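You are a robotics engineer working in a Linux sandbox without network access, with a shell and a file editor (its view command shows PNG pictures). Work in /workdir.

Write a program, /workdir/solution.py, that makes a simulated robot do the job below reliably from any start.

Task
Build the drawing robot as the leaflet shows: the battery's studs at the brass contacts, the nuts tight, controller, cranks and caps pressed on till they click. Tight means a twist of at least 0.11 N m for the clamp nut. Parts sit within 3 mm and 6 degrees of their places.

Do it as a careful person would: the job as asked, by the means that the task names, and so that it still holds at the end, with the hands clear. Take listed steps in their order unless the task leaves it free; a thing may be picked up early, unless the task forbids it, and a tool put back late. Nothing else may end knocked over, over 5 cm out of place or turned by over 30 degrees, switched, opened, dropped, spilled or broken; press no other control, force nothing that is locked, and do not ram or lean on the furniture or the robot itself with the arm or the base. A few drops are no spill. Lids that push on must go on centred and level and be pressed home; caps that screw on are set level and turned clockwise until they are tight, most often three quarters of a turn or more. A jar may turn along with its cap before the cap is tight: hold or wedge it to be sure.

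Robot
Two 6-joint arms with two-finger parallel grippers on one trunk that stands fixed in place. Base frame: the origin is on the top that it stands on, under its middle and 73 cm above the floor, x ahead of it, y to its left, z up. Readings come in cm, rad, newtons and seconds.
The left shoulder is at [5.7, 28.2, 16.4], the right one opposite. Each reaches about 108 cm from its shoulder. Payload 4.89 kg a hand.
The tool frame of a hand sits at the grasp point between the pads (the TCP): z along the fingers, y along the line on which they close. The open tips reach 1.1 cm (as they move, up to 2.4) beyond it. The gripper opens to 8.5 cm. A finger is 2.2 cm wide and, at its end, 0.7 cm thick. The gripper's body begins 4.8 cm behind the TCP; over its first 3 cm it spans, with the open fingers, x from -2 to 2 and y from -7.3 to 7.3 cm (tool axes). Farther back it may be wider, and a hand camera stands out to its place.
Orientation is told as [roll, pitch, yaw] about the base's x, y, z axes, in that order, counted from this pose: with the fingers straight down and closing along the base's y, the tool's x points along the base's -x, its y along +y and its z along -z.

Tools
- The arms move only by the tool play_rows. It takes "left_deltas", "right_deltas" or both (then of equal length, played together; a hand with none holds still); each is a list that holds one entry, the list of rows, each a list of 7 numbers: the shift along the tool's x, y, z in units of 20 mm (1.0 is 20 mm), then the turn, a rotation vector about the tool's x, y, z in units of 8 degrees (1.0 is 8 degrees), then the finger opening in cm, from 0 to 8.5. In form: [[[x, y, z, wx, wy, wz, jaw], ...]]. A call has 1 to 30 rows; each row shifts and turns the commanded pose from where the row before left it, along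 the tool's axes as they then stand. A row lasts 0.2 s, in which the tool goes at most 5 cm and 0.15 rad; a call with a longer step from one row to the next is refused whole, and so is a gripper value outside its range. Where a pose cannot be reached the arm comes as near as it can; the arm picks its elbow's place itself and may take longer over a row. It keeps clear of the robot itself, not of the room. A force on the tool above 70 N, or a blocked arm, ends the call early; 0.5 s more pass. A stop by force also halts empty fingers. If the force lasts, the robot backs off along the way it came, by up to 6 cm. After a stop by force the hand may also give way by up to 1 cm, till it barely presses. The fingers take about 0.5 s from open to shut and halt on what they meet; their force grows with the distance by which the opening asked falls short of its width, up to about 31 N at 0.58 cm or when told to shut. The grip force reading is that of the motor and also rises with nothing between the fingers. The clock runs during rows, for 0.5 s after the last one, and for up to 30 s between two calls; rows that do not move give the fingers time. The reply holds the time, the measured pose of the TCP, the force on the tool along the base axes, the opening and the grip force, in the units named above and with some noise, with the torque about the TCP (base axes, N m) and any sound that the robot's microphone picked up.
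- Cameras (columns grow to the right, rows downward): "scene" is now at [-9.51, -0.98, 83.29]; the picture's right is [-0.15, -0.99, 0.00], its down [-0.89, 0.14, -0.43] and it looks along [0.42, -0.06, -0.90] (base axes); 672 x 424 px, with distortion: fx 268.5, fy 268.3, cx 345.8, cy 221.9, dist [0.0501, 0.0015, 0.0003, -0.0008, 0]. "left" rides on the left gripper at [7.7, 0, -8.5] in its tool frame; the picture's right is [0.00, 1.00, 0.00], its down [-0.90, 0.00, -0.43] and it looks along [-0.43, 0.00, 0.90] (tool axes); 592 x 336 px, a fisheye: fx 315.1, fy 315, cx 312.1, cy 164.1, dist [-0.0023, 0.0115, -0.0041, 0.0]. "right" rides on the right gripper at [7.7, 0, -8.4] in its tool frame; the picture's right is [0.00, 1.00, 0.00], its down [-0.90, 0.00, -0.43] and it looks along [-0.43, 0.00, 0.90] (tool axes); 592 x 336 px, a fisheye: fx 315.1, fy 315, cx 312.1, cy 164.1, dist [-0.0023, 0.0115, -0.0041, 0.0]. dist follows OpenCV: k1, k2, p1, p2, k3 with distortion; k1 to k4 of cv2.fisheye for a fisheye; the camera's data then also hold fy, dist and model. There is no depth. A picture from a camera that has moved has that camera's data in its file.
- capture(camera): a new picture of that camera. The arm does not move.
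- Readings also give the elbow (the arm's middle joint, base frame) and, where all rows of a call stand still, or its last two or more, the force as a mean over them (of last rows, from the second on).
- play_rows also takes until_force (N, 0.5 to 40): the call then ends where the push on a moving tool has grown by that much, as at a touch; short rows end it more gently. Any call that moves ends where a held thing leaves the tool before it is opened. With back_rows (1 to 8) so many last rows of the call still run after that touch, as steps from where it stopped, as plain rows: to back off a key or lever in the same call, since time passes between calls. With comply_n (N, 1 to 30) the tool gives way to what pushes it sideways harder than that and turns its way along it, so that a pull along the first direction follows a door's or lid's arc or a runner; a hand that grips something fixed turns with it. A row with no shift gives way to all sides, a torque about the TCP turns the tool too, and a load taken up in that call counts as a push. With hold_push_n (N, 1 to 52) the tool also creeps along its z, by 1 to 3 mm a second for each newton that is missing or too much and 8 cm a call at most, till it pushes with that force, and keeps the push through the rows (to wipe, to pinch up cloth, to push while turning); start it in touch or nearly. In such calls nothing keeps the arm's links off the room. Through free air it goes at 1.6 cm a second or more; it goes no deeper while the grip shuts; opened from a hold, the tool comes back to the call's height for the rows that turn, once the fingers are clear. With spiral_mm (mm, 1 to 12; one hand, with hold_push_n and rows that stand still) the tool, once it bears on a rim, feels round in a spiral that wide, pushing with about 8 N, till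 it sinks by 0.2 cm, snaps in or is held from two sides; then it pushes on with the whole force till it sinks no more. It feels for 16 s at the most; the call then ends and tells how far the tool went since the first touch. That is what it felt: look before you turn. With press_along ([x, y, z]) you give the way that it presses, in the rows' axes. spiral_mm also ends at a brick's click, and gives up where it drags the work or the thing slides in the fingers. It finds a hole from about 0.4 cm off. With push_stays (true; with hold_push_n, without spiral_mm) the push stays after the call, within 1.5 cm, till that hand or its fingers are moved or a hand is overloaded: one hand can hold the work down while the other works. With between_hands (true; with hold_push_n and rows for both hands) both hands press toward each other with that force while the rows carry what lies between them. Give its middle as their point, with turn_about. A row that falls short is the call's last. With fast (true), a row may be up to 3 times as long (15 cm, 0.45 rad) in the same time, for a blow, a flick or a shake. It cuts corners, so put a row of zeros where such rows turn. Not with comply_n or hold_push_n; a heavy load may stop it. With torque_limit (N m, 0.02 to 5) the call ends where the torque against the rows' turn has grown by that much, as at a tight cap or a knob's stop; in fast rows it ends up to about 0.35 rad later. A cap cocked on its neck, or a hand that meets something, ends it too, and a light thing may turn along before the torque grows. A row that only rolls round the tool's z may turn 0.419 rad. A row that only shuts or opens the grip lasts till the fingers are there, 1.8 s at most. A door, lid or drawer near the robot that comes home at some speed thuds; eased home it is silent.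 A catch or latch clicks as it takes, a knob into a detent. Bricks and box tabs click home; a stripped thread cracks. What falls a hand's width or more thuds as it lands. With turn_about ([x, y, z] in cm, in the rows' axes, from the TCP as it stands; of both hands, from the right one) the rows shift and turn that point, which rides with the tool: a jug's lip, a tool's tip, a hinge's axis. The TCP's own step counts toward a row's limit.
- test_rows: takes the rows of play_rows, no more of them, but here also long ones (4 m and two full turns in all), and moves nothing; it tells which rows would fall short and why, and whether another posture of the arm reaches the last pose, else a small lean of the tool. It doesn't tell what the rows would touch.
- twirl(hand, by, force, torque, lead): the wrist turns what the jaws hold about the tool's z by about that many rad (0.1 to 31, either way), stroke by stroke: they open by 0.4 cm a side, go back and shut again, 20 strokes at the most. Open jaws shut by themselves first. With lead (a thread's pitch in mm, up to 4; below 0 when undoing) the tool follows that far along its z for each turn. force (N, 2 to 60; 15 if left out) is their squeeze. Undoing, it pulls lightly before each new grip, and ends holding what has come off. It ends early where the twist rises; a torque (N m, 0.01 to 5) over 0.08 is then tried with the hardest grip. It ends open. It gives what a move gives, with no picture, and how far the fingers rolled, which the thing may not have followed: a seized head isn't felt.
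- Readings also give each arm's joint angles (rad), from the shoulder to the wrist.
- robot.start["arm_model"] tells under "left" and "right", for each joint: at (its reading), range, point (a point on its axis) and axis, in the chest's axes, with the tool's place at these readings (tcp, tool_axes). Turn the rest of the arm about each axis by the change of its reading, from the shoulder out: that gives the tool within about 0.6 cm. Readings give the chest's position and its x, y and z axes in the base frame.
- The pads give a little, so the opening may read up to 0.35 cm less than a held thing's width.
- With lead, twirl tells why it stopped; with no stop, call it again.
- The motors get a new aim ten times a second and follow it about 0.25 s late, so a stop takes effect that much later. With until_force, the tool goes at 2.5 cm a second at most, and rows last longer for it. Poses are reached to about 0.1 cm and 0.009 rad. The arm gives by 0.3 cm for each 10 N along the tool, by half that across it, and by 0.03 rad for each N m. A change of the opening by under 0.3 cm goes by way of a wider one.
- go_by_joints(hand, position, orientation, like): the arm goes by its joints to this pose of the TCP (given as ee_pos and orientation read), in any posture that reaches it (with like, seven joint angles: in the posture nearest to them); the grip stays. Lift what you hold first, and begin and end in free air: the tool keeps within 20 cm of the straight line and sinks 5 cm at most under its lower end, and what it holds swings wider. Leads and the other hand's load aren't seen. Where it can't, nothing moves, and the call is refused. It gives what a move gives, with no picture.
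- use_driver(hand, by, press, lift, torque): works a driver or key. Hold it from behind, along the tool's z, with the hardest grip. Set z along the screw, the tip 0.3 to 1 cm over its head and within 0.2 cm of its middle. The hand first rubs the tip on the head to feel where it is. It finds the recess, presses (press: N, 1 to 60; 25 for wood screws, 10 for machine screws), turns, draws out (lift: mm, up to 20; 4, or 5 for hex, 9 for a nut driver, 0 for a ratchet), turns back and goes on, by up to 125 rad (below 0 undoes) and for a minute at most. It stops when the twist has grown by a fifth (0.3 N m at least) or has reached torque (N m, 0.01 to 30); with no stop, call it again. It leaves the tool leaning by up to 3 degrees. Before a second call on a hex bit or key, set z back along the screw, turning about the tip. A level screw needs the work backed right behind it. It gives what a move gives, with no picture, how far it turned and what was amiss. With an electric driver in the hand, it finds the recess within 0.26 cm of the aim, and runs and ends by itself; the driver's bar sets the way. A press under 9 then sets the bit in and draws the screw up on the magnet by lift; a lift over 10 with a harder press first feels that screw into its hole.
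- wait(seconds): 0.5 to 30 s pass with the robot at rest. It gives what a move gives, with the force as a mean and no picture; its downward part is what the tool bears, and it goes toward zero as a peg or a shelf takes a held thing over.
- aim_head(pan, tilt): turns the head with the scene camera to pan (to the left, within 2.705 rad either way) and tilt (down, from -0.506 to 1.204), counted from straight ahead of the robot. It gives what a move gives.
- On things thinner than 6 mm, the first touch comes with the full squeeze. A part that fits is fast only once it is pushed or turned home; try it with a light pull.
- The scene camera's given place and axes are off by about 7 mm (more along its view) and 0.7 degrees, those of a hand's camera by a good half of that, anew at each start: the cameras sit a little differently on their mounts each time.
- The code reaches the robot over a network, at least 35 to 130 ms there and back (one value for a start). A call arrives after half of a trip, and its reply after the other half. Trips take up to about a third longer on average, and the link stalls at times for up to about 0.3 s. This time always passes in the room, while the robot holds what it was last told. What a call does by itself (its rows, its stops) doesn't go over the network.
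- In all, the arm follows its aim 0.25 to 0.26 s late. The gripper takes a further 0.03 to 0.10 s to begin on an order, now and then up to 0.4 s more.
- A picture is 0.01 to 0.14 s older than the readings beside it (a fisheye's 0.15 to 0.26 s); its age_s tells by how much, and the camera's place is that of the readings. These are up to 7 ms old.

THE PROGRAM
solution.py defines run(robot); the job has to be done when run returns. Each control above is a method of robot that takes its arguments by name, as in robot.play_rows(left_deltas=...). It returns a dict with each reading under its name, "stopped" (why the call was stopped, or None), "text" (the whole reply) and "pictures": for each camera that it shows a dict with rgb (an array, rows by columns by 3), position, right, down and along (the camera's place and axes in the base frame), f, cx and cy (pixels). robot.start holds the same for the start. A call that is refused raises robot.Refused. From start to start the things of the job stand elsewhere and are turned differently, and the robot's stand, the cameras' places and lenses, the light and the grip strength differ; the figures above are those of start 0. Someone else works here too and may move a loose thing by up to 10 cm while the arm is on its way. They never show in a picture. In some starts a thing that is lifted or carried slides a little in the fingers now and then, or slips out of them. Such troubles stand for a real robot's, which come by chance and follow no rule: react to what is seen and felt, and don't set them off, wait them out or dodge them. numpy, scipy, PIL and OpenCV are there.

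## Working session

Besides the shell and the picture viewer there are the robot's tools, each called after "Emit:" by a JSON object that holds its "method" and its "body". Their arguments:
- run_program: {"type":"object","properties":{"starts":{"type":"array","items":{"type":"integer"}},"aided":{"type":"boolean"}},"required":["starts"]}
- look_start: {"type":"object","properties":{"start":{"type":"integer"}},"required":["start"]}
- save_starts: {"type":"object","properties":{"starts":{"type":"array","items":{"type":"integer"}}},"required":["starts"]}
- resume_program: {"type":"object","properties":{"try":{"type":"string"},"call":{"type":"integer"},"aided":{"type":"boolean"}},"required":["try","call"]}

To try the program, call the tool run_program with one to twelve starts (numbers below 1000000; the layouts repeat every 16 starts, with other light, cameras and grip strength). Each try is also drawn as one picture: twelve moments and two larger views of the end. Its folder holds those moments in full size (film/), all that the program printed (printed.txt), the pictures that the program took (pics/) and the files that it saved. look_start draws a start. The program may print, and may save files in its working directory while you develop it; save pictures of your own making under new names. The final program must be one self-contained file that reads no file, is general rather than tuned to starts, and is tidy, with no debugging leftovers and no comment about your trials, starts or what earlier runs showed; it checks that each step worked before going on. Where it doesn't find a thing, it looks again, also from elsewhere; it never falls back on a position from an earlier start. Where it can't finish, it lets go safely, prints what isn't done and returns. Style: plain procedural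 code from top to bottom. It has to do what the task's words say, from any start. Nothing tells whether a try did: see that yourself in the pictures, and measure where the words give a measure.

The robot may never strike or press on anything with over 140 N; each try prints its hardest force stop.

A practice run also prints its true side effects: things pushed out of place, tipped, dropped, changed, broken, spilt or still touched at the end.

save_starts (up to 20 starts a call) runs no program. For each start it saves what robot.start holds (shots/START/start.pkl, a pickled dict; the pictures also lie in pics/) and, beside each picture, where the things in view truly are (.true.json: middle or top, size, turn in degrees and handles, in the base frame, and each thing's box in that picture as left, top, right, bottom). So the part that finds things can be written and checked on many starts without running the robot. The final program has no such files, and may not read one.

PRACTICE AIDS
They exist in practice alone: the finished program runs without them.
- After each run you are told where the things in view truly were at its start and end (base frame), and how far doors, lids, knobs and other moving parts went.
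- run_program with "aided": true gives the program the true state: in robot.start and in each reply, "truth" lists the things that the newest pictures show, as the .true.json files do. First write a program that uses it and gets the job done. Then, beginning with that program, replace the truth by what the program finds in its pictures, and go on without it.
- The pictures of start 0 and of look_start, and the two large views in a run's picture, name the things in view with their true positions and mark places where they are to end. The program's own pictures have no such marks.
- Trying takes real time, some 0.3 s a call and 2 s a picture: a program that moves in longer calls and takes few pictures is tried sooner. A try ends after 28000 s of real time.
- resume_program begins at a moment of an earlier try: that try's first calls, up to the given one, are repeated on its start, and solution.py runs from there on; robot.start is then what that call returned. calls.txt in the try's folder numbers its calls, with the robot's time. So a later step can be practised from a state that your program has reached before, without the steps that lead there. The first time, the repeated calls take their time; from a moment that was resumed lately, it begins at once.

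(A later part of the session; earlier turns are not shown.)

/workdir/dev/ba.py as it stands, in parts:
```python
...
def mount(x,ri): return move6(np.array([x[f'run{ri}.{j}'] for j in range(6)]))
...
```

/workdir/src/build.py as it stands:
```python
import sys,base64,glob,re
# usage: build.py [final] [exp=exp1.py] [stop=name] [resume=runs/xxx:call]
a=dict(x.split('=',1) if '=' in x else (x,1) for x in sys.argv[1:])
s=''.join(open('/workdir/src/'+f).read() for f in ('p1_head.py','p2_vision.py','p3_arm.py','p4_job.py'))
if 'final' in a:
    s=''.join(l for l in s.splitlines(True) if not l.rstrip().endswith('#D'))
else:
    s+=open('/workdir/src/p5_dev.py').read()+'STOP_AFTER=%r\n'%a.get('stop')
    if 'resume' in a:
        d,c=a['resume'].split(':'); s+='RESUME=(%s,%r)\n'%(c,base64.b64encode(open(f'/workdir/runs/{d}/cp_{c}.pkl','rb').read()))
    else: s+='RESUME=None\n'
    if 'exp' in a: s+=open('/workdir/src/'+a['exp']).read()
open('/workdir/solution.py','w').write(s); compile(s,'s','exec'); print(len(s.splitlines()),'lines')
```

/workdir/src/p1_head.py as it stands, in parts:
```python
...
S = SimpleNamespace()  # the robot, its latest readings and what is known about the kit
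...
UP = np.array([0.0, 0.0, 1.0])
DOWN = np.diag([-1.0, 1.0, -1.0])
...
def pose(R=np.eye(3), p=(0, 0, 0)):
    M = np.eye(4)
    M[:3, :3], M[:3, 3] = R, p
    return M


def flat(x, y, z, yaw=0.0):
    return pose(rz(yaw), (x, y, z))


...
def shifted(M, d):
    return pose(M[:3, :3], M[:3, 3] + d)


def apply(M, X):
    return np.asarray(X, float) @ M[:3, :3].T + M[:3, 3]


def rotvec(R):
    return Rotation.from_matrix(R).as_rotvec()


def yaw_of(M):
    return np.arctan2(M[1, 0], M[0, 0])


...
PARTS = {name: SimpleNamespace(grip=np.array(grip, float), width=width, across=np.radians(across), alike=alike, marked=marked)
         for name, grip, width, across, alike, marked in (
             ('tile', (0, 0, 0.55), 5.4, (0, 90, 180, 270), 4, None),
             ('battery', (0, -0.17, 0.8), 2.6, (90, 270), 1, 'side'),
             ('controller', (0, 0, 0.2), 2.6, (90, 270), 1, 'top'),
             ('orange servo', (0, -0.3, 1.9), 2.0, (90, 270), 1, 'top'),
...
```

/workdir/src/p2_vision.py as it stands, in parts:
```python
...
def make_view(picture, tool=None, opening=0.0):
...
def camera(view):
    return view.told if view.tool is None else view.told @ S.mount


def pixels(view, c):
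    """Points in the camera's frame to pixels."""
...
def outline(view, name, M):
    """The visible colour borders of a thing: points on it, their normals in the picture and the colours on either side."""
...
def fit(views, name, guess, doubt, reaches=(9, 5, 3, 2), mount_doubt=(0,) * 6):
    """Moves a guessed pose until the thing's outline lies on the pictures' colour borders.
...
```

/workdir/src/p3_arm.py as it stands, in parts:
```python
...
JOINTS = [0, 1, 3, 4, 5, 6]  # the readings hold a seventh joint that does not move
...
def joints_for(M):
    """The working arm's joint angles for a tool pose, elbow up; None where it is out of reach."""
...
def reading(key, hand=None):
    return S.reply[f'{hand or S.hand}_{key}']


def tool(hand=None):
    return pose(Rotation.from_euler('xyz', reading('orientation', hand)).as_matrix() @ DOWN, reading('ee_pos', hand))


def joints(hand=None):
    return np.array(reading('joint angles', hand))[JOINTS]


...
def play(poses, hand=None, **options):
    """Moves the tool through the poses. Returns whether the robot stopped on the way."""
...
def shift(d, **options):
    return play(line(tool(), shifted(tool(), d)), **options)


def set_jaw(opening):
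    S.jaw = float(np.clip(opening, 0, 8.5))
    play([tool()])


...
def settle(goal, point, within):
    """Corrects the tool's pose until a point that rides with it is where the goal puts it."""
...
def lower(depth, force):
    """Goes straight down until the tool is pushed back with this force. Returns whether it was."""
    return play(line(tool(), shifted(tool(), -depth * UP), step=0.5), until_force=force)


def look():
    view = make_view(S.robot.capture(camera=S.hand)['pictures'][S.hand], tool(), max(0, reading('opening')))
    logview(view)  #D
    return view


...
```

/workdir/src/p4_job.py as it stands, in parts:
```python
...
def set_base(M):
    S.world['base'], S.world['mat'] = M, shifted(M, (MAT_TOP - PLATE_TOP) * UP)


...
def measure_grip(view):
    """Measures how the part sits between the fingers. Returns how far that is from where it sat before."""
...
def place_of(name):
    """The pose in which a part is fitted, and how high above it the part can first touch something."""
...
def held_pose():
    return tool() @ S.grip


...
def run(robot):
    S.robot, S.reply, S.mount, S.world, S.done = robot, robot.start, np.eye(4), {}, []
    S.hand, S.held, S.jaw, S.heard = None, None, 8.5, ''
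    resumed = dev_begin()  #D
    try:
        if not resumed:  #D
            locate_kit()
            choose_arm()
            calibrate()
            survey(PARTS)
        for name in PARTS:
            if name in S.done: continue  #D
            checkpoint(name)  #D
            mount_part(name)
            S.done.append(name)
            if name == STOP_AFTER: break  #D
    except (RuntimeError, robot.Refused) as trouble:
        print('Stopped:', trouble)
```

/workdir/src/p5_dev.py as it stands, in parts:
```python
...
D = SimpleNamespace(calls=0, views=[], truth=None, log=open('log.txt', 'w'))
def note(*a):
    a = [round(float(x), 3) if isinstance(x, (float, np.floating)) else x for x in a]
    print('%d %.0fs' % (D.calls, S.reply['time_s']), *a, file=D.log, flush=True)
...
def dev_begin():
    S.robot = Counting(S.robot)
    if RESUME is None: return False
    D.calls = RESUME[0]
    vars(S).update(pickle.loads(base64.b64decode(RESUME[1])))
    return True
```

```bash
cd /workdir/runs; python3 -c "
import json,numpy as np
np.set_printoptions(precision=2,suppress=True,linewidth=200)
o=json.load(open('010_start1/out.json'))
line=''
for r in o[:63]:
    e=np.array(r['p'])-r['cmd']
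    if r['tag'].endswith('0'): print(line); line=r['tag'].ljust(8)
    line+=' [%5.2f %5.2f %5.2f]'%tuple(e)
print(line)
o=json.load(open('009_start1/out.json'))
print(len(o), o[0])
"; sed -n '/^def run/,$p' 009_start1/solution.py | head -50
```

```text
plain0   [-0.15  0.05  0.10] [-0.14  0.05  0.10] [-0.03  0.03  0.06] [-0.03  0.03  0.12] [-0.03  0.03  0.12]
until0   [ 0.02  0.22  0.09] [ 0.00  0.08  0.07] [ 0.11 -0.00 -0.04] [ 0.08 -0.01 -0.03] [ 0.09 -0.01 -0.05]
comply0  [ 0.11  0.01 -0.02] [ 0.09  0.01 -0.06] [ 0.10  0.00 -0.04] [ 0.12 -0.01 -0.05] [ 0.08  0.01 -0.08]
plain40  [-0.02 -0.14  0.15] [ 0.09 -0.08 -0.02] [ 0.13 -0.07 -0.05]
until40  [ 0.03 -0.01 -0.07] [ 0.03 -0.03 -0.05] [ 0.09 -0.01 -0.03]
plain0   [ 0.21 -0.08  0.07] [ 0.23 -0.09  0.11] [ 0.13 -0.08  0.12] [ 0.12 -0.03  0.05] [ 0.12 -0.03 -0.02]
until0   [ 0.06  0.09 -0.11] [ 0.08  0.02 -0.06] [ 0.08 -0.08 -0.09] [ 0.07 -0.08  0.00] [ 0.08 -0.08 -0.04]
comply0  [ 0.17 -0.07  0.00] [ 0.17 -0.07 -0.05] [ 0.17 -0.04 -0.04] [ 0.17 -0.06 -0.06] [ 0.17 -0.05 -0.03]
plain40  [ 0.18 -0.01 -0.02] [ 0.11 -0.06  0.00] [ 0.11 -0.04  0.03]
until40  [ 0.25  0.02  0.02] [ 0.21  0.05 -0.02] [ 0.11 -0.05  0.03]
plain0   [ 0.13 -0.02 -0.01] [ 0.14 -0.02 -0.02] [ 0.13  0.00 -0.02] [ 0.14 -0.12 -0.01] [ 0.14 -0.11 -0.03]
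until0   [ 0.17 -0.08  0.03] [ 0.17 -0.09 -0.00] [ 0.27 -0.10 -0.00] [ 0.25 -0.09  0.05] [ 0.24 -0.10  0.05]
comply0  [ 0.05 -0.15  0.11] [ 0.07 -0.16  0.17] [ 0.05 -0.12  0.15] [ 0.06 -0.13  0.14] [ 0.05 -0.14  0.15]
plain40  [ 0.08 -0.16  0.14] [ 0.06 -0.18  0.13] [ 0.06 -0.04  0.18]
until40  [ 0.07 -0.16  0.14] [-0.00 -0.10  0.22] [ 0.03 -0.08  0.12]
160 {'tag': 'zero', 'cmd': [36.76040764008565, -2.839592359914346, 12.0], 'R': [[0.4376396103155634, -0.8991504721028855, 0.0], [-0.8991504721028855, -0.4376396103155634, 0.0], [0.0, 0.0, -1.0]], 'p': [36.77, -2.74, 12.1], 'o': [0.0, -0.002, 2.021], 'q': [0.719, 0.234, 0.0, 1.915, 2.147, 1.571, 2.74]}
def run(robot):
    begin(robot); kit_from_truth(robot.start['truth']); O,K=S['O'],S['K']
    h='right' if K[0,0]>0 else 'left'
    play(other(h),joint_path(other(h),PARK))
    az=np.arctan2(*(O[:2]-[6,-42 if h=='right' else 42])[::-1])
    R=rz(az+np.pi)@DOWN
    if pose_ok(h,O+K@[0,-9,12],R) is None: R=rz(az)@DOWN
    travel(h,O+K@[0,-8.5,12],R,zsafe=16,jaw=0)
    out=[]
    def step(tag,d,w=(0,0,0),n=1,**kw):
        p,Rc=S['cmd'][h]; Rn=Rot.from_rotvec(w).as_matrix()@Rc
        r=play(h,[(p+d,Rn)]*n,quiet=True,**kw)
        out.append(dict(tag=tag,cmd=S['cmd'][h][0].tolist(),R=S['cmd'][h][1].tolist(),p=r[h+'_ee_pos'],o=r[h+'_orientation'],q=r[h+'_joint angles']))
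    for i in range(5): step('zero',np.zeros(3))
    for i in range(30): step('x',np.array([0.015,0,0]))
    for i in range(20): step('-x',np.array([-0.015,0,0]))
    for i in range(25): step('z',np.array([0,0,-0.015]))
    for i in range(20): step('wz',np.zeros(3),(0,0,0.0012))
    for i in range(20): step('wx',np.zeros(3),(0.0012,0,0))
    for i in range(10): step('ud',np.array([0,0,0.5*(-1)**i]))
    for i in range(10): step('Z',np.array([0,0,-0.2]))
    for i in range(10): step('Zf',np.array([0,0,-0.2]),until_force=3)
    for i in range(10): step('Zc',np.array([0,0,0.2]),comply_n=3)
    json.dump(out,open('out.json','w'))
```

```bash
cd /workdir/runs; python3 -c "
import json,numpy as np
o=json.load(open('009_start1/out.json'))
p0=np.array(o[0]['p']); c0=np.array(o[0]['cmd']); last=None; line=''
for i,r in enumerate(o):
    if r['tag']!=last: print(line); line=r['tag']+':'; last=r['tag']
    d=np.rint(100*(np.array(r['p'])-r['cmd'])).astype(int)
    line+=' %d,%d,%d'%tuple(d)
print(line)
"; head -12 009_start1/calls.txt | cut -c1-200
```

```text
zero: 1,10,10 1,10,10 1,10,10 1,10,10 1,10,10
x: -1,10,10 -2,0,8 6,-2,8 5,-2,8 3,-2,8 2,-3,8 -2,-14,10 -3,-13,11 -5,-13,10 -6,-13,11 -2,-6,6 -5,-7,6 -7,-7,6 -8,-7,6 -10,-7,6 -11,-7,6 -13,-7,6 -13,-7,6 -9,-8,1 -10,-6,2 -12,-6,2 -7,-14,3 3,-13,2 1,-13,3 -1,-13,3 -2,-13,3 -4,-13,14 -5,-13,13 3,-13,11 1,-13,12
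-x: 2,-13,12 -4,-16,2 -1,-15,4 -8,-13,5 -6,-13,5 -4,-13,5 -3,-13,5 -1,-13,5 0,-13,5 2,-13,5 -8,-12,6 -5,-11,6 -4,-11,6 -2,-11,6 -1,-11,6 2,-3,6 2,-3,6 4,-3,6 -8,-2,4 -5,-2,4
z: -6,-2,5 -6,-2,7 -3,0,-1 -4,-12,0 -3,-12,2 -3,-12,3 -3,-12,5 -6,-11,-6 -3,-1,-2 -4,-2,-2 -4,-2,0 -5,-11,1 -4,-11,4 -4,-11,-8 -4,-11,-5 -4,-11,-4 -4,-11,-2 -4,-1,-11 -5,-2,-9 -5,-2,-8 -5,-2,-6 -5,-2,-5 -5,-2,-3 -5,-2,-2 -5,-12,0
wz: -5,-11,-11 -5,-11,-10 -5,-11,-10 -6,-11,-11 -6,-11,-11 -6,-11,-10 -5,-11,-11 -6,-11,-11 7,-1,-10 1,-6,-12 1,-5,-8 1,-5,-8 1,-5,-8 1,-5,-8 1,-5,-8 1,-5,-8 1,-5,-8 1,-5,-8 1,-5,-8 1,-5,-8
wx: 1,-5,-8 1,-5,-8 1,-5,-8 1,-5,-8 1,-5,-8 1,-5,-8 1,-6,-10 1,-6,-8 1,-6,-9 1,-6,-9 1,-6,-9 1,-6,-9 2,-7,4 1,-8,2 2,-8,3 2,-8,3 2,-7,-10 2,-7,-8 2,-7,-9 2,-7,-9
ud: 1,0,-5 -1,-4,-7 9,-5,-11 7,-7,-8 6,-4,-8 -1,-3,-11 -9,-1,-8 -11,0,-14 -4,-3,-2 -6,-2,-11
Z: -4,-3,-9 -4,-3,-9 -7,-1,-10 -4,-2,-10 -5,-1,-5 -5,-13,-5 3,-13,-9 -8,-13,-7 -1,-1,-15 -1,9,-17
Zf: -1,4,-8 -1,5,-16 -2,-6,-5 -2,0,-6 -1,-2,-7 -3,0,-9 -2,-3,-4 -1,-1,-3 -2,-3,-3 1,0,-4
Zc: -1,-2,-2 -2,-2,-5 -3,-1,-5 -1,-1,-6 0,-1,-5 0,-2,-7 -3,-1,-6 -1,0,-4 -2,-3,-4 -1,-2,-6
1 2.4 s play_rows
2 6.0 s play_rows
3 6.8 s play_rows
4 7.5 s play_rows
5 8.4 s play_rows
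6 9.2 s play_rows
7 10.0 s play_rows
8 10.8 s play_rows
9 11.6 s play_rows
10 12.3 s play_rows
11 13.1 s play_rows
12 13.9 s play_rows
```

```bash
cd /workdir/dev; cat > t20.py <<'E'
import json,pickle,numpy as np
src=''.join(open('/workdir/src/'+f).read() for f in ('p1_head.py','p2_vision.py','p3_arm.py'))
exec(src)
st=pickle.load(open('/workdir/shots/1/start.pkl','rb'))
model=st['arm_model']['right']; S.foot=np.add(model['point'][0],st['chest position']); S.limits=np.array(model['range'])[JOINTS]; S.hand='left'
print(S.limits)
o=json.load(open('/workdir/runs/009_start1/out.json'))
np.set_printoptions(precision=2,suppress=True,linewidth=200)
Q=[];C=[]
for r in o:
    M=pose(Rotation.from_euler('xyz',r['o']).as_matrix()@DOWN,r['p']); Q.append(np.degrees(joints_for(M))); C.append(np.degrees(joints_for(pose(np.array(r['R']),r['cmd']))))
Q=np.array(Q);C=np.array(C);R=np.degrees(np.array([r['q'] for r in o])[:,JOINTS])
for i in list(range(3,36,1))+list(range(140,160)):
    print(o[i]['tag'].ljust(4),'cmd',(C[i]-C[0])[:4],'act',(Q[i]-C[0])[:4],'read',(R[i]-R[0])[:4])
E
python3 t20.py
```

```text
[[-2.96706  2.96706]
 [-1.65806  1.95477]
 [ 0.03491  2.86234]
 [-1.15192  4.76475]
 [-2.96706  2.96706]
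 [-3.05433  3.05433]]
zero cmd [0. 0. 0. 0.] act [-0.07 -0.13 -0.04 -0.27] read [0. 0. 0. 0.]
zero cmd [0. 0. 0. 0.] act [-0.07 -0.13 -0.04 -0.27] read [0. 0. 0. 0.]
x    cmd [-0.01  0.01 -0.01 -0.  ] act [-0.07 -0.13 -0.04 -0.27] read [0. 0. 0. 0.]
x    cmd [-0.02  0.02 -0.03 -0.01] act [ 0.02  0.01 -0.2  -0.35] read [ 0.11  0.11 -0.11 -0.11]
x    cmd [-0.03  0.03 -0.04 -0.01] act [-0.03  0.1  -0.32 -0.38] read [ 0.    0.17 -0.23 -0.11]
x    cmd [-0.04  0.04 -0.05 -0.01] act [-0.04  0.08 -0.28 -0.3 ] read [ 0.    0.17 -0.23 -0.11]
x    cmd [-0.05  0.05 -0.07 -0.02] act [-0.04  0.08 -0.28 -0.3 ] read [ 0.    0.17 -0.23 -0.11]
x    cmd [-0.06  0.06 -0.08 -0.02] act [-0.03  0.09 -0.29 -0.3 ] read [ 0.    0.17 -0.23 -0.11]
x    cmd [-0.08  0.07 -0.1  -0.02] act [ 0.08  0.19 -0.48 -0.44] read [ 0.11  0.29 -0.4  -0.11]
x    cmd [-0.09  0.08 -0.11 -0.03] act [ 0.06  0.15 -0.43 -0.38] read [ 0.11  0.29 -0.34 -0.11]
x    cmd [-0.1   0.09 -0.12 -0.03] act [ 0.06  0.16 -0.42 -0.36] read [ 0.11  0.29 -0.34 -0.11]
x    cmd [-0.11  0.1  -0.14 -0.03] act [ 0.06  0.15 -0.43 -0.38] read [ 0.11  0.29 -0.34 -0.11]
x    cmd [-0.12  0.12 -0.15 -0.04] act [-0.09  0.17 -0.37 -0.35] read [ 0.    0.29 -0.34 -0.11]
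x    cmd [-0.13  0.13 -0.16 -0.04] act [-0.01  0.16 -0.35 -0.29] read [ 0.    0.29 -0.34 -0.11]
x    cmd [-0.14  0.14 -0.18 -0.04] act [-0.01  0.16 -0.35 -0.29] read [ 0.    0.29 -0.34 -0.11]
x    cmd [-0.15  0.15 -0.19 -0.04] act [-0.01  0.16 -0.35 -0.29] read [ 0.    0.29 -0.34 -0.11]
x    cmd [-0.16  0.16 -0.21 -0.05] act [-0.01  0.16 -0.35 -0.29] read [ 0.    0.29 -0.34 -0.11]
x    cmd [-0.17  0.17 -0.22 -0.05] act [-0.01  0.16 -0.35 -0.29] read [ 0.    0.29 -0.34 -0.11]
x    cmd [-0.18  0.18 -0.23 -0.05] act [-0.01  0.16 -0.35 -0.29] read [ 0.    0.29 -0.34 -0.11]
x    cmd [-0.19  0.19 -0.25 -0.06] act [-0.02  0.17 -0.35 -0.29] read [ 0.    0.29 -0.34 -0.11]
x    cmd [-0.2   0.2  -0.26 -0.06] act [-0.06  0.26 -0.39 -0.23] read [ 0.    0.4  -0.34  0.  ]
x    cmd [-0.21  0.21 -0.27 -0.06] act [-0.07  0.23 -0.37 -0.24] read [ 0.    0.4  -0.34  0.  ]
x    cmd [-0.23  0.22 -0.29 -0.07] act [-0.07  0.23 -0.37 -0.24] read [ 0.    0.4  -0.34  0.  ]
x    cmd [-0.24  0.23 -0.3  -0.07] act [-0.05  0.35 -0.54 -0.3 ] read [ 0.    0.52 -0.52 -0.11]
x    cmd [-0.25  0.24 -0.32 -0.07] act [-0.13  0.45 -0.67 -0.38] read [-0.11  0.57 -0.63 -0.11]
x    cmd [-0.26  0.25 -0.33 -0.08] act [-0.14  0.41 -0.62 -0.32] read [-0.11  0.57 -0.63 -0.11]
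x    cmd [-0.27  0.26 -0.34 -0.08] act [-0.14  0.41 -0.62 -0.32] read [-0.11  0.57 -0.63 -0.11]
x    cmd [-0.28  0.27 -0.36 -0.08] act [-0.14  0.41 -0.62 -0.32] read [-0.11  0.57 -0.63 -0.11]
x    cmd [-0.29  0.28 -0.37 -0.09] act [-0.14  0.33 -0.7  -0.48] read [-0.11  0.52 -0.74 -0.23]
x    cmd [-0.3   0.29 -0.38 -0.09] act [-0.14  0.33 -0.7  -0.47] read [-0.11  0.52 -0.74 -0.23]
x    cmd [-0.31  0.31 -0.4  -0.09] act [-0.2   0.44 -0.82 -0.53] read [-0.11  0.57 -0.8  -0.23]
x    cmd [-0.32  0.32 -0.41 -0.1 ] act [-0.2   0.41 -0.77 -0.47] read [-0.11  0.57 -0.74 -0.23]
-x   cmd [-0.31  0.31 -0.4  -0.09] act [-0.2   0.41 -0.77 -0.47] read [-0.11  0.57 -0.74 -0.23]
Zf   cmd [0.36 2.68 0.73 2.5 ] act [0.25 2.62 1.03 2.93] read [0.29 2.81 1.09 3.21]
Zf   cmd [0.36 2.86 0.86 2.8 ] act [0.24 2.86 1.22 3.35] read [0.29 2.98 1.2  3.61]
Zf   cmd [0.36 3.03 0.98 3.1 ] act [0.34 3.03 1.14 3.45] read [0.4  3.21 1.2  3.67]
Zf   cmd [0.36 3.21 1.11 3.4 ] act [0.29 3.16 1.35 3.79] read [0.4  3.27 1.38 4.01]
Zf   cmd [0.36 3.38 1.23 3.7 ] act [0.3  3.37 1.44 4.09] read [0.4  3.5  1.49 4.3 ]
Zf   cmd [0.36 3.56 1.35 4.  ] act [0.3  3.54 1.62 4.43] read [0.4  3.67 1.6  4.58]
Zf   cmd [0.36 3.74 1.47 4.3 ] act [0.31 3.71 1.66 4.64] read [0.4  3.78 1.66 4.87]
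Zf   cmd [0.36 3.92 1.59 4.6 ] act [0.29 3.87 1.79 4.94] read [0.4  4.01 1.78 5.21]
Zf   cmd [0.36 4.1  1.71 4.9 ] act [0.31 4.07 1.89 5.23] read [0.4  4.18 2.01 5.5 ]
Zf   cmd [0.36 4.29 1.82 5.2 ] act [0.27 4.25 2.02 5.55] read [0.4  4.41 2.06 5.79]
Zc   cmd [0.36 4.1  1.71 4.9 ] act [0.3  4.05 1.88 5.22] read [0.4  4.18 2.01 5.5 ]
Zc   cmd [0.36 3.92 1.59 4.6 ] act [0.31 3.89 1.79 4.96] read [0.4  4.01 1.89 5.21]
Zc   cmd [0.36 3.74 1.47 4.3 ] act [0.3  3.69 1.7  4.67] read [0.4  3.78 1.66 4.87]
Zc   cmd [0.36 3.56 1.35 4.  ] act [0.29 3.54 1.57 4.38] read [0.4  3.61 1.6  4.58]
Zc   cmd [0.36 3.38 1.23 3.7 ] act [0.28 3.35 1.43 4.06] read [0.4  3.5  1.49 4.3 ]
Zc   cmd [0.36 3.21 1.11 3.4 ] act [0.29 3.2  1.31 3.79] read [0.4  3.27 1.38 4.01]
Zc   cmd [0.36 3.03 0.98 3.1 ] act [0.3  2.99 1.22 3.48] read [0.4  3.09 1.26 3.67]
Zc   cmd [0.36 2.86 0.86 2.8 ] act [0.28 2.8  1.08 3.15] read [0.4  2.86 1.09 3.38]
Zc   cmd [0.36 2.68 0.73 2.5 ] act [0.31 2.65 0.92 2.84] read [0.4  2.81 0.97 3.09]
Zc   cmd [0.36 2.51 0.6  2.2 ] act [0.3  2.49 0.81 2.57] read [0.4  2.58 0.86 2.81]
```

```bash
cd /workdir/src; python3 - <<'E'
s=open('p4_job.py').read()
s=s.replace("    resumed = dev_begin()  #D\n","    resumed = dev_begin()  #D\n    if 'main_experiment' in globals(): return main_experiment()  #D\n")
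open('p4_job.py','w').write(s)
E
cat > exp2.py <<'E'
def status(tag, goal):
    d = inv(goal) @ held_pose()
    note('  ', tag, 'off', d[:3, 3].round(2), 'F', reading('contact_force'), 'T', reading('wrist_torque'), 'jaw', reading('opening'), S.reply['stopped'])
def main_experiment():
    shift(2 * UP)
    rng = np.random.default_rng(0)
    for tag, kw in (('comply', dict(comply_n=30)), ('c+u', dict(comply_n=30, until_force=4)), ('plain', {})):
        for size, n in ((0.03, 8), (0.1, 8)):
            out = []
            for i in range(n):
                a = rng.uniform(0, 6.28); d = size * np.array([np.cos(a), np.sin(a), 0]); p = tool()[:3, 3]
                try: shift(d, **kw)
                except S.robot.Refused as e: note('refused', e); break
                out.append('%d,%d,%d' % tuple(np.rint(100 * (tool()[:3, 3] - p - d))))
            note(tag, 'lateral', size, ' '.join(out))
        out = []
        for i in range(8):
            a = rng.uniform(0, 6.28); d = np.array([0.05 * np.cos(a), 0.05 * np.sin(a), 0.4 * (-1) ** i]); p = tool()[:3, 3]
            try: shift(d, **kw)
            except S.robot.Refused as e: break
            out.append('%d,%d,%d' % tuple(np.rint(100 * (tool()[:3, 3] - p - d))))
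        note(tag, 'slant', ' '.join(out))
        out = []
        for i in range(6):
            w = np.array([0, 0, 0.004 * (-1) ** (i // 2)]); T = tool()
            try: play([pose(Rotation.from_rotvec(w).as_matrix() @ T[:3, :3], T[:3, 3] + UP * 0.2 * (-1) ** i)], **kw)
            except S.robot.Refused as e: break
            out.append('%d,%d,%d' % tuple(np.rint(1000 * (rotvec(tool()[:3, :3] @ T[:3, :3].T) - w))) + '/%d,%d' % tuple(np.rint(100 * (tool()[:2, 3] - T[:2, 3]))))
        note(tag, 'yaw', ' '.join(out))
    goal, lead = place_of(S.held)
    for off in ((0.2, 0), (0, 0.2), (-0.15, -0.15)):
        M = shifted(goal @ flat(*off, 0) @ inv(S.grip), UP * (lead + 0.3))
        shift(UP * (M[2, 3] - tool()[2, 3])); settle(M, S.grip[:3, 3], 0.05); status('over', goal)
        lower(1.5, 3); status('touch', goal)
        play([tool()] * 2, hold_push_n=8, spiral_mm=4); status('spiral', goal)
        measure_grip(look())
        shift(UP * 0.3); status('eased', goal)
E
python3 build.py exp=exp2.py resume=011_start1:124
```

```text
1123 lines
```

Emit:
{"method": "resume_program", "body": {"try": "011_start1", "call": 124, "aided": true}}

```text
start 1: the program ran to its end; ended at 252 s after 116 calls; force stops 0; side effects: dr servo orange is still touched; picture: runs/012_start1/film.png
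truly, at the start (base frame, cm): blue servo middle [42.4, -20.5, 3.3], turned 135.0 degrees; blue link middle [58.0, -30.4, 1.4], turned 45.0 degrees; orange servo middle [19.1, 2.8, 3.3], turned 135.0 degrees; orange link middle [9.2, 18.4, 1.4], turned 45.0 degrees; servo bar middle [66.8, -12.4, 1.4], turned 135.0 degrees; elbow spacer middle [19.1, 18.4, 1.4], turned 135.0 degrees; drawing tile middle [31.8, 17.0, 1.5], turned 135.0 degrees; pen carriage middle [24.7, 22.6, 3.9], turned 135.0 degrees; plotter pen middle [19.8, 27.6, 5.6], turned 135.0 degrees; block battery middle [62.2, -18.4, 1.8], turned -135.0 degrees; plotter controller middle [55.5, -8.1, 1.7], turned 135.0 degrees; clamp nut middle [48.4, -28.6, 1.6], turned 135.0 degrees; clamp nut middle [11.0, 8.8, 1.6], turned 135.0 degrees; blue crank middle [49.8, -15.8, 2.3], turned 135.0 degrees; orange crank middle [23.8, 10.2, 2.8], turned 135.0 degrees; blue elbow cap middle [54.1, -25.1, 1.6], turned 135.0 degrees
truly, at the end (base frame, cm): blue servo middle [42.4, -20.5, 3.3], turned 135.0 degrees; blue link middle [58.0, -30.4, 1.4], turned 45.0 degrees; orange servo middle [30.8, -4.5, 4.4], turned 135.0 degrees; orange link middle [9.2, 18.4, 1.4], turned 45.0 degrees; servo bar middle [66.8, -12.4, 1.4], turned 135.0 degrees; elbow spacer middle [19.1, 18.4, 1.4], turned 135.0 degrees; drawing tile middle [41.1, 1.5, 2.4], turned -45.0 degrees; pen carriage middle [24.8, 22.6, 3.9], turned 135.0 degrees; plotter pen middle [19.8, 27.6, 5.6], turned 135.0 degrees; block battery middle [36.3, 6.0, 3.0], turned 135.0 degrees; plotter controller middle [45.5, -3.4, 2.6], turned 135.0 degrees; clamp nut middle [48.4, -28.6, 1.6], turned 135.0 degrees; clamp nut middle [11.0, 8.8, 1.6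], turned 135.0 degrees; blue crank middle [49.8, -15.8, 2.3], turned 135.0 degrees; orange crank middle [23.8, 10.2, 2.8], turned 135.0 degrees; blue elbow cap middle [54.1, -25.1, 1.6], turned 135.0 degrees
```

```bash
cd /workdir/runs/012_start1; cut -c1-330 log.txt
```

```text
133 154s comply lateral 0.03 -7,4,-2 1,-3,1 -3,-1,0 7,-2,-4 -2,3,0 -2,2,0 2,2,0 2,-2,6
141 160s comply lateral 0.1 -3,-8,-2 1,3,-5 -5,3,7 2,2,-6 1,-5,-4 3,7,11 -1,2,-4 -4,-9,1
149 167s comply slant 3,5,1 3,-3,1 1,0,0 -4,-1,-3 0,-1,0 1,1,-2 2,6,2 -5,-5,-4
155 172s comply yaw 2,1,4/-3,0 0,0,-4/0,-2 0,0,4/1,2 0,0,-4/0,-2 -1,1,5/1,1 0,0,-4/2,-2
163 178s c+u lateral 0.03 2,3,1 2,-2,0 -4,-1,0 -3,0,0 1,4,0 3,2,0 1,2,0 1,-2,0
171 184s c+u lateral 0.1 -7,-8,0 2,11,0 -2,-5,-3 7,3,-2 -2,-3,-2 -3,1,1 3,2,0 -5,-8,-1
179 191s c+u slant 5,5,-3 3,-8,7 -7,8,-2 7,-6,0 -10,5,3 7,-2,-2 -5,-2,-1 7,1,5
185 195s c+u yaw 1,2,5/-1,1 0,0,-4/-1,-1 0,0,4/-2,-1 -1,-2,-5/1,1 1,2,5/0,1 -1,-1,-4/0,-2
193 202s plain lateral 0.03 -3,-2,-2 -1,3,0 -1,3,0 12,-3,-3 -2,2,1 -3,-1,-1 2,-3,0 -2,-2,0
201 208s plain lateral 0.1 9,3,0 -3,0,8 -1,-3,-1 -10,-3,-1 9,5,-1 -2,3,-5 2,3,10 -1,6,-11
209 214s plain slant 2,-5,2 3,-10,5 -3,-1,-10 -3,6,7 0,-3,-5 -3,-5,9 3,6,3 -2,0,1
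215 219s plain yaw 1,1,-4/-2,1 -1,-1,5/1,-1 2,1,4/-1,1 -1,-1,-5/2,-2 1,2,-4/-2,2 0,0,5/0,9
218 222s settle 2 [-0.02  -0.037  0.042] 0.003
218 222s    over off [ 0.21 -0.04  1.46] F [0.0, -0.1, -0.9] T [0.0, -0.03, 0.01] jaw 2.0 None
219 223s    touch off [ 0.19 -0.03  1.23] F [-0.2, -0.1, 0.3] T [0.0, -0.05, -0.02] jaw 2.0 stopped in row 3 (left hand): the force on the tool changed by as much as was asked; the commanded pose now lies on the row's line, as far along as the tool got
220 223s    TEXT play_rows the left tool went since the first touch: [0.11, -0.37, -1.19] | stopped in row 2 (left hand): it sank and bears again, or is held from two sides; the commanded pose is now the measured one
220 228s    spiral off [-0.17  0.14  0.03] F [-0.2, -0.6, 0.6] T [0.03, 0.0, 0.01] jaw 2.0 stopped in row 2 (left hand): it sank and bears again, or is held from two sides; the commanded pose is now the measured one
221 228s grip orange servo 0.56 [ 0.051  0.069 -0.   ] [ 0.    -0.     0.003] free 0.63 [ 0.029 -0.063  0.022] [ 0.006 -0.001 -0.001]
222 229s    eased off [-0.21  0.11  0.34] F [-0.3, -0.4, 0.2] T [0.0, 0.02, 0.03] jaw 2.0 None
224 230s settle 1 [-0.011 -0.007 -0.059] 0.006
224 230s    over off [-0.    0.19  1.56] F [-0.3, 0.0, -1.2] T [0.02, -0.01, 0.0] jaw 2.0 None
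225 232s    touch off [-0.04  0.15  1.21] F [-0.9, 0.2, 0.9] T [0.0, -0.02, 0.02] jaw 2.0 stopped in row 3 (left hand): the force on the tool changed by as much as was asked; the commanded pose now lies on the row's line, as far along as the tool got
226 232s    TEXT play_rows the left tool went since the first touch: [0.19, 0.05, 0.03] | stopped in row 2 (left hand): it sank and bears again, or is held from two sides; the commanded pose is now the measured one
226 239s    spiral off [-0.24  0.01  0.04] F [-1.0, -1.1, 0.5] T [-0.06, -0.02, -0.03] jaw 2.0 stopped in row 2 (left hand): it sank and bears again, or is held from two sides; the commanded pose is now the measured one
227 239s grip orange servo 0.83 [ 0.033 -0.118  0.001] [ 0.    -0.     0.001] free 0.83 [ 0.025 -0.125  0.007] [ 0.002 -0.002 -0.001]
228 240s    eased off [-0.11 -0.03  0.33] F [-0.7, -1.1, -0.4] T [-0.01, 0.0, 0.01] jaw 2.0 None
236 246s settle 6 [0.066 0.019 0.021] 0.006
236 246s    over off [-0.29 -0.15  1.38] F [0.6, 0.4, -0.5] T [-0.03, 0.0, 0.0] jaw 2.0 None
237 247s    touch off [-0.31 -0.14  1.23] F [-0.3, 0.4, 1.1] T [0.04, -0.03, 0.0] jaw 2.0 stopped in row 2 (left hand): the force on the tool changed by as much as was asked; the commanded pose now lies on the row's line, as far along as the tool got
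238 247s    TEXT play_rows the left tool went since the first touch: [-0.18, 0.04, -1.19] | stopped in row 2 (left hand): it sank and bears again, or is held from two sides; the commanded pose is now the measured one
238 251s    spiral off [-0.14 -0.01  0.03] F [0.0, 0.4, 0.8] T [0.0, -0.01, 0.01] jaw 2.0 stopped in row 2 (left hand): it sank and bears again, or is held from two sides; the commanded pose is now the measured one
239 251s grip orange servo 0.77 [ 0.009 -0.013  0.   ] [ 0.    -0.     0.002] free 0.77 [ 0.007 -0.031  0.002] [ 0.006 -0.    -0.001]
240 252s    eased off [-0.1  -0.04  0.26] F [0.3, -0.2, -0.6] T [-0.03, 0.0, -0.02] jaw 2.0 None
```

```bash
cd /workdir/src; cat > exp2.py <<'E'
def status(tag, goal):
    d = inv(goal) @ held_pose()
    note('  ', tag, 'off', d[:3, 3].round(2), 'F', reading('contact_force'), 'T', reading('wrist_torque'), 'jaw', reading('opening'), 'q5', joints()[5])
def tr(name):
    look()
    note('TRUTH', [(t['centre'], t['yaw'], t['tilt'], t['foot_top_z']) for t in D.truth if t['name'] == name and t['centre'][2] > 4])
def main_experiment():
    goal, lead = place_of(S.held)
    status('over', goal); tr('clamp nut')
    lower(1.5, 3); status('touch', goal)
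    play([tool()] * 2, hold_push_n=6, spiral_mm=3); status('spiral', goal); tr('clamp nut')
    for k in range(6):
        n = int((2.9 - joints()[5]) / 0.4)
        T = tool()
        play([T @ flat(0, 0, 0, 0.4 * (i + 1)) for i in range(min(n, 6))], hold_push_n=4, torque_limit=0.08); status('roll %d' % min(n, 6), goal); tr('clamp nut')
        if S.reply['stopped']: break
        set_jaw(3.2); T = tool()
        play([T @ flat(0, 0, 0, -0.4 * (i + 1)) for i in range(6)]); set_jaw(0); status('regrip', goal)
    for tq in (0.13, 0.2, 0.3, 0.45, 0.7):
        S.reply = S.robot.twirl(hand=S.hand, by=9.0, force=15, torque=tq, lead=1.0); status('twirl %s' % tq, goal); tr('clamp nut')
E
python3 build.py exp=exp2.py resume=011_start0:199
```

```text
1106 lines
```

Emit:
{"method": "resume_program", "body": {"try": "011_start0", "call": 199, "aided": true}}

```text
start 0: the program ran to its end; ended at 456 s after 36 calls; force stops 0; side effects: none; picture: runs/013_start0/film.png
truly, at the start (base frame, cm): blue servo middle [14.8, -7.1, 3.3], turned 45.0 degrees; blue link middle [4.9, -22.6, 1.4], turned -45.0 degrees; orange servo middle [38.2, 16.3, 3.3], turned 45.0 degrees; orange link middle [53.7, 26.2, 1.4], turned -45.0 degrees; servo bar middle [23.0, -31.5, 1.4], turned 45.0 degrees; elbow spacer middle [53.7, 16.3, 1.4], turned 45.0 degrees; drawing tile middle [52.3, 3.5, 1.5], turned 45.0 degrees; pen carriage middle [58.0, 10.6, 3.9], turned 45.0 degrees; plotter pen middle [62.9, 15.6, 5.6], turned 45.0 degrees; block battery middle [17.0, -26.9, 1.8], turned 135.0 degrees; plotter controller middle [27.2, -20.2, 1.7], turned 45.0 degrees; clamp nut middle [6.7, -13.1, 1.6], turned 45.0 degrees; clamp nut middle [44.2, 24.4, 1.6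], turned 45.0 degrees; blue crank middle [19.6, -14.4, 2.3], turned 45.0 degrees; orange crank middle [45.5, 11.5, 2.8], turned 45.0 degrees; blue elbow cap middle [10.3, -18.7, 1.6], turned 45.0 degrees
truly, at the end (base frame, cm): blue servo middle [26.5, 0.3, 4.2], turned 45.0 degrees; blue link middle [4.9, -22.6, 1.4], turned -45.0 degrees; orange servo middle [30.8, 4.6, 4.2], turned 45.0 degrees; orange link middle [53.7, 26.1, 1.4], turned -45.0 degrees; servo bar middle [27.9, 3.3, 5.9], turned 45.0 degrees; elbow spacer middle [53.7, 16.2, 1.4], turned 45.0 degrees; drawing tile middle [36.9, -5.8, 2.4], turned 45.0 degrees; pen carriage middle [58.0, 10.6, 3.9], turned 45.0 degrees; plotter pen middle [62.9, 15.5, 5.6], turned 45.0 degrees; plotter controller middle [31.9, -10.2, 2.6], turned 45.0 degrees; clamp nut middle [6.7, -13.1, 1.6], turned 45.0 degrees; clamp nut middle [23.5, -1.0, 7.1], turned -103.0 degrees; blue crank middle [19.6, -14.5, 2.3], turned 45.0 degrees; orange crank middle [45.5, 11.5, 2.8], turned 45.0 degrees; blue elbow cap middle [10.2, -18.8, 1.6], turned 45.0 degrees; orange elbow cap middle [49.8, 20.8, 1.6], turned 45.0 degrees
```

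```bash
cd /workdir/runs/013_start0; cut -c1-330 log.txt
```

```text
199 225s    over off [-0.02  0.02  1.12] F [0.4, 0.7, -0.1] T [0.0, -0.01, 0.0] jaw 2.23 q5 0.072
200 225s TRUTH [([23.3, -1.0, 8.2], 45.0, 1, [7.5, 9.0])]
201 226s    touch off [-0.04  0.03  0.64] F [0.0, -0.6, 1.7] T [0.0, -0.01, -0.01] jaw 2.23 q5 0.072
202 226s    TEXT play_rows the right tool went since the first touch: [0.06, -0.14, -0.14] | stopped in row 2 (right hand): it sank and bears again, or is held from two sides; the commanded pose is now the measured one
202 231s    spiral off [ 0.03 -0.06  0.48] F [0.1, 1.6, 0.7] T [-0.03, -0.03, 0.02] jaw 2.23 q5 0.072
203 231s TRUTH [([23.4, -1.0, 7.6], 42.0, 0, [6.9, 8.3])]
204 233s    roll 6 off [0.08 0.14 0.44] F [3.0, 8.2, 4.0] T [0.12, -0.21, 0.01] jaw 2.23 q5 2.47
205 233s TRUTH [([23.4, -1.0, 7.6], -96.0, 0, [6.9, 8.3])]
208 237s    regrip off [ 0.02 -0.1   0.24] F [1.7, -1.1, 0.6] T [-0.01, -0.01, -0.01] jaw 2.22 q5 0.072
209 239s    roll 6 off [0.05 0.12 0.21] F [3.8, 8.0, 3.5] T [0.11, -0.08, 0.0] jaw 2.22 q5 2.47
210 239s TRUTH [([23.4, -1.1, 7.6], 129.0, 0, [6.9, 8.3])]
213 244s    regrip off [ 0.05 -0.06  0.  ] F [0.8, -0.7, 1.7] T [-0.01, -0.01, 0.01] jaw 2.24 q5 0.07
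214 246s    roll 6 off [ 0.07  0.17 -0.04] F [4.2, 7.6, 2.6] T [0.11, 0.02, -0.02] jaw 2.24 q5 2.473
215 246s TRUTH [([23.4, -1.0, 7.5], -9.0, 0, [6.8, 8.2])]
218 250s    regrip off [ 0.04 -0.07 -0.16] F [1.1, -0.4, 0.8] T [-0.01, -0.05, 0.0] jaw 2.25 q5 0.068
219 252s    roll 6 off [ 0.06  0.18 -0.17] F [4.3, 8.6, 2.9] T [0.13, 0.0, 0.0] jaw 2.25 q5 2.473
220 252s TRUTH [([23.4, -1.0, 7.5], -146.0, 0, [6.8, 8.2])]
223 256s    regrip off [ 0.03 -0.09 -0.35] F [0.1, -0.6, 0.0] T [0.02, -0.02, -0.02] jaw 2.23 q5 0.073
224 256s    TEXT play_rows stopped in row 2 (right hand): the torque grew by the amount asked; the commanded pose is now the measured one
224 257s    roll 6 off [ 0.02 -0.06 -0.28] F [0.9, -0.7, 2.0] T [0.07, -0.04, -0.01] jaw 2.23 q5 0.386
225 257s TRUTH [([23.4, -1.0, 7.5], -165.0, 0, [6.8, 8.2])]
226 257s    TEXT twirl fingers rolled: 9.006 | strokes: 9
226 316s    twirl 0.13 off [ 0.26  0.07 -0.29] F [0.2, 0.1, 0.2] T [-0.01, 0.01, 0.0] jaw 3.28 q5 -0.843
227 316s TRUTH [([23.4, -1.0, 7.4], 23.0, 0, [6.7, 8.1])]
228 316s    TEXT twirl fingers rolled: 9.006 | strokes: 4
228 345s    twirl 0.2 off [-0.08 -0.09 -0.27] F [0.2, 0.6, 0.9] T [0.02, -0.01, 0.02] jaw 3.28 q5 1.883
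229 345s TRUTH [([23.4, -1.0, 7.3], -133.0, 0, [6.6, 8.0])]
230 345s    TEXT twirl fingers rolled: 9.006 | strokes: 4
230 381s    twirl 0.3 off [-0.02 -0.19 -0.27] F [-0.3, 0.1, -0.5] T [-0.04, 0.01, 0.0] jaw 3.28 q5 1.457
231 381s TRUTH [([23.5, -0.9, 7.2], 72.0, 0, [6.5, 7.9])]
232 381s    TEXT twirl fingers rolled: 2.356 | strokes: 3 | stopped: the twist at the wrist rose to the torque asked for
232 407s    twirl 0.45 off [ 0.13 -0.12 -0.3 ] F [-0.3, -0.1, 0.6] T [-0.03, 0.01, 0.0] jaw 3.32 q5 0.562
233 407s TRUTH [([23.5, -1.0, 7.1], -24.0, 0, [6.4, 7.8])]
234 407s    TEXT twirl fingers rolled: 5.48 | strokes: 7 | stopped: it turns too hard, or the strokes slip, at about 0.60 N m
234 456s    twirl 0.7 off [ 0.47 -0.26 -0.32] F [0.0, 0.0, -0.7] T [-0.01, -0.03, -0.02] jaw 3.32 q5 0.449
235 456s TRUTH [([23.5, -1.0, 7.1], -103.0, 0, [6.4, 7.8])]
```

```bash
cd /workdir/runs/011_start1; ls pics | head -8; ls pics | wc -l; cat pics/$(ls pics | grep json | grep -v true| head -4 | tail -1); cat /workdir/dev/off.py
```

```text
000_left.json
000_left.png
000_right.json
000_right.png
000_scene.json
000_scene.png
004_left.json
004_left.png
168
{"position": [45.81, -3.77, 21.47], "right": [-0.1497, -0.9887, 0.0016], "down": [-0.9292, 0.1412, 0.3417], "along": [-0.3381, 0.0496, -0.9398], "f": 315.1, "cx": 312.1, "cy": 164.1, "fy": 315.0, "dist": [-0.0023, 0.0115, -0.0041, 0.0], "model": "fisheye", "age_s": 0.157}import sys,pickle,glob,os,time,json
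sys.path.insert(0,'/workdir/dev')
from ld import lay,loadrun,sheet
from kin import rpy2R
exec(open('/workdir/src/p1_head.py').read()+open('/workdir/src/p2_vision.py').read())
np.set_printoptions(precision=2,suppress=True,linewidth=200)
TRUE={'blue servo':(-16.5,9,0),'blue link':(-34.5,11,-90),'orange servo':(16.5,9,0),'orange link':(34.5,11,-90),'bar':(-28,-14,0),'spacer':(27.5,-2,0),'tile':(17.5,-10,0),'carriage':(26.5,-9,0),'pen':(33.5,-9,0),'battery':(-29,-6.5,90),'controller':(-17,-9,0),'first nut':(-26.5,10.5,0),'second nut':(26.5,10.5,0),'blue crank':(-15.95,1.52,-155),'orange crank':(15.95,1.52,-25),'blue cap':(-28,4,0),'orange cap':(28,4,0)}
def true_pose(kit,n): x,y,t=TRUE[n]; return kit@flat(x,y,0.9,np.radians(t))
```

```bash
cd /workdir/dev; cat > rv.py <<'E'
import sys,pickle,glob,os,time,json
exec(''.join(open('/workdir/src/'+f).read() for f in ('p1_head.py','p2_vision.py','p3_arm.py','p4_job.py')))
np.set_printoptions(precision=3,suppress=True,linewidth=200)
def note(*a): pass
def load(run):
    d='/workdir/runs/'+run; V=pickle.load(open(d+'/views.pkl','rb'))
    fs=[f for f in sorted(glob.glob(d+'/pics/*.png')) if not f.split('/')[-1].startswith('000') and 'scene' not in f]
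    assert len(fs)>=len(V),(len(fs),len(V))
    for v,f in zip(V,fs[-len(V):]): v['file']=f; v['st']=pickle.loads(v['state'])
    return V
def view_of(v):
    p=json.load(open(v['file'][:-4]+'.json')); p['rgb']=cv2.imread(v['file'])[...,::-1].copy()
    w=make_view(p,v['tool'],v['opening']); w.rgb=p['rgb']; return w
def use(v): vars(S).update(pickle.loads(v['state']))
def overlay(view,items,box=None,scale=3):
    img=cv2.resize(view.rgb,None,fx=scale,fy=scale,interpolation=cv2.INTER_CUBIC); al=[]
    for name,M in items:
        X,n,s=outline(view,name,M); uv=pixels(view,apply(inv(camera(view))@M,X)); al.append(uv)
        for u in uv: cv2.circle(img,tuple(np.rint((u+.5)*scale-.5).astype(int)),1,(255,0,255),-1)
    if box:
        uv=np.vstack(al); c=((uv.min(0)+uv.max(0))/2 if len(uv) else np.array([300,170]))*scale
        img=cv2.getRectSubPix(img,box,tuple(map(float,c)))
    return img
def save(imgs,cols,f='/workdir/dev/o.png'):
    while len(imgs)%cols: imgs.append(imgs[0]*0)
    cv2.imwrite(f,np.vstack([np.hstack(imgs[i:i+cols]) for i in range(0,len(imgs),cols)])[...,::-1])
E
cat > t21.py <<'E'
from rv import *
for run in ('011_start0','011_start1','011_start3'):
    V=load(run); n=[i for i,v in enumerate(V) if v['st']['held']][0]-1
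    views=[view_of(v) for v in V[:n]]
    for k in (5,7,n):
        use(V[n]); t=time.time()
        B=S.world['base']
        for _ in range(2):
            B,share=fit(views[:k],'base',B,(1,1,0,0,0,0.05),(5,3,2),(0.4,)*3+(0.01,)*3); set_base(B)
        print(run,k,'%.2f'%share,B[:2,3],'%.2f'%np.degrees(yaw_of(B)),S.mount[:3,3],rotvec(S.mount[:3,:3]),'%.1fs'%(time.time()-t))
    out=[]
    for v in V[n:]:
        if v['st']['held'] and v['tool'][2,3]>9 and len(out)<14:
            m=S.mount; use(v); S.mount=m; w=view_of(v); S.world[S.held]=w.tool@S.grip
            M,sh=fit([w],'base',B,(.2,.2,0,0,0,.01),(4,3,2)); d=inv(B)@M; out.append('%d,%d,%.1f'%(*(100*d[:2,3]),np.degrees(yaw_of(d))))
    print('  ',' '.join(out))
E
python3 t21.py
```

```text
011_start0 5 0.85 [32.813 -1.844] 45.70 [-0.08   0.224 -0.321] [-0.002  0.001 -0.017] 0.5s
011_start0 7 0.77 [32.815 -1.839] 44.95 [-0.25   0.263 -0.341] [-0.     0.008 -0.002] 0.7s
011_start0 14 0.67 [32.816 -1.845] 45.03 [-0.026  0.253 -0.344] [-0.001 -0.002 -0.006] 1.1s
   0,-2,0.0 3,-1,-0.1 1,-9,-0.1 6,-2,-0.1 0,-3,-0.0 -2,-2,0.1 0,-1,-0.1 -3,4,-0.0 -2,1,0.1 0,6,-0.0 8,5,0.0 1,4,-0.1 5,5,-0.1 5,7,-0.0
011_start1 5 0.94 [37.139 -2.494] 133.66 [ 0.562 -0.288 -0.492] [-0.    -0.012  0.016] 0.5s
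011_start1 7 0.88 [37.136 -2.527] 134.88 [ 0.425 -0.254 -0.506] [ 0.002 -0.006 -0.004] 0.6s
011_start1 10 0.81 [37.138 -2.53 ] 134.93 [ 0.409 -0.245 -0.505] [ 0.002 -0.005 -0.005] 0.9s
   0,-4,0.1 -2,1,-0.1 -4,-1,-0.0 0,5,-0.0 0,1,-0.3 0,-1,-0.2 0,0,-0.2 -1,4,-0.1 3,0,0.2 1,6,-0.0 0,6,0.1 -1,6,0.1 -1,0,0.1 -4,3,0.0
011_start3 5 0.95 [39.936  5.309] 45.26 [-0.091  0.025 -0.083] [-0.005  0.002 -0.008] 0.4s
011_start3 7 0.89 [39.932  5.311] 45.07 [-0.13  -0.015 -0.086] [-0.007  0.004 -0.004] 0.6s
011_start3 11 0.82 [39.932  5.316] 45.00 [-0.064 -0.024 -0.09 ] [-0.008  0.001 -0.004] 0.9s
   1,0,-0.1 0,0,-0.1 1,-8,-0.1 7,1,0.0 0,-4,0.2 -5,-6,-0.6 3,-1,-0.2 -3,7,0.0 -5,4,-0.1 0,5,-0.2 6,10,-0.2 0,10,0.0 3,4,0.1 1,6,-0.0
```

```bash
cd /workdir/dev; cat > t22.py <<'E'
from rv import *
V=load('011_start3'); imgs=[]; seen={}
for v in V:
    h=v['st']['held']
    if not h: continue
    seen[h]=seen.get(h,0)+1
    if seen[h]==2 and h in ('battery','orange servo','first nut','carriage','spacer','bar') or h=='pen':
        use(v); w=view_of(v); S.world.pop(h,None)
        M,sh=fit([w],h,w.tool@S.grip,(.3,.3,.01,.002,.002,.02*(PARTS[h].alike>0)))
        imgs.append(overlay(w,[(h,M)],(400,400),4 if h in('first nut','spacer') else 2.2))
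save(imgs,4)
E
python3 t22.py
```

```text
(no output)
```

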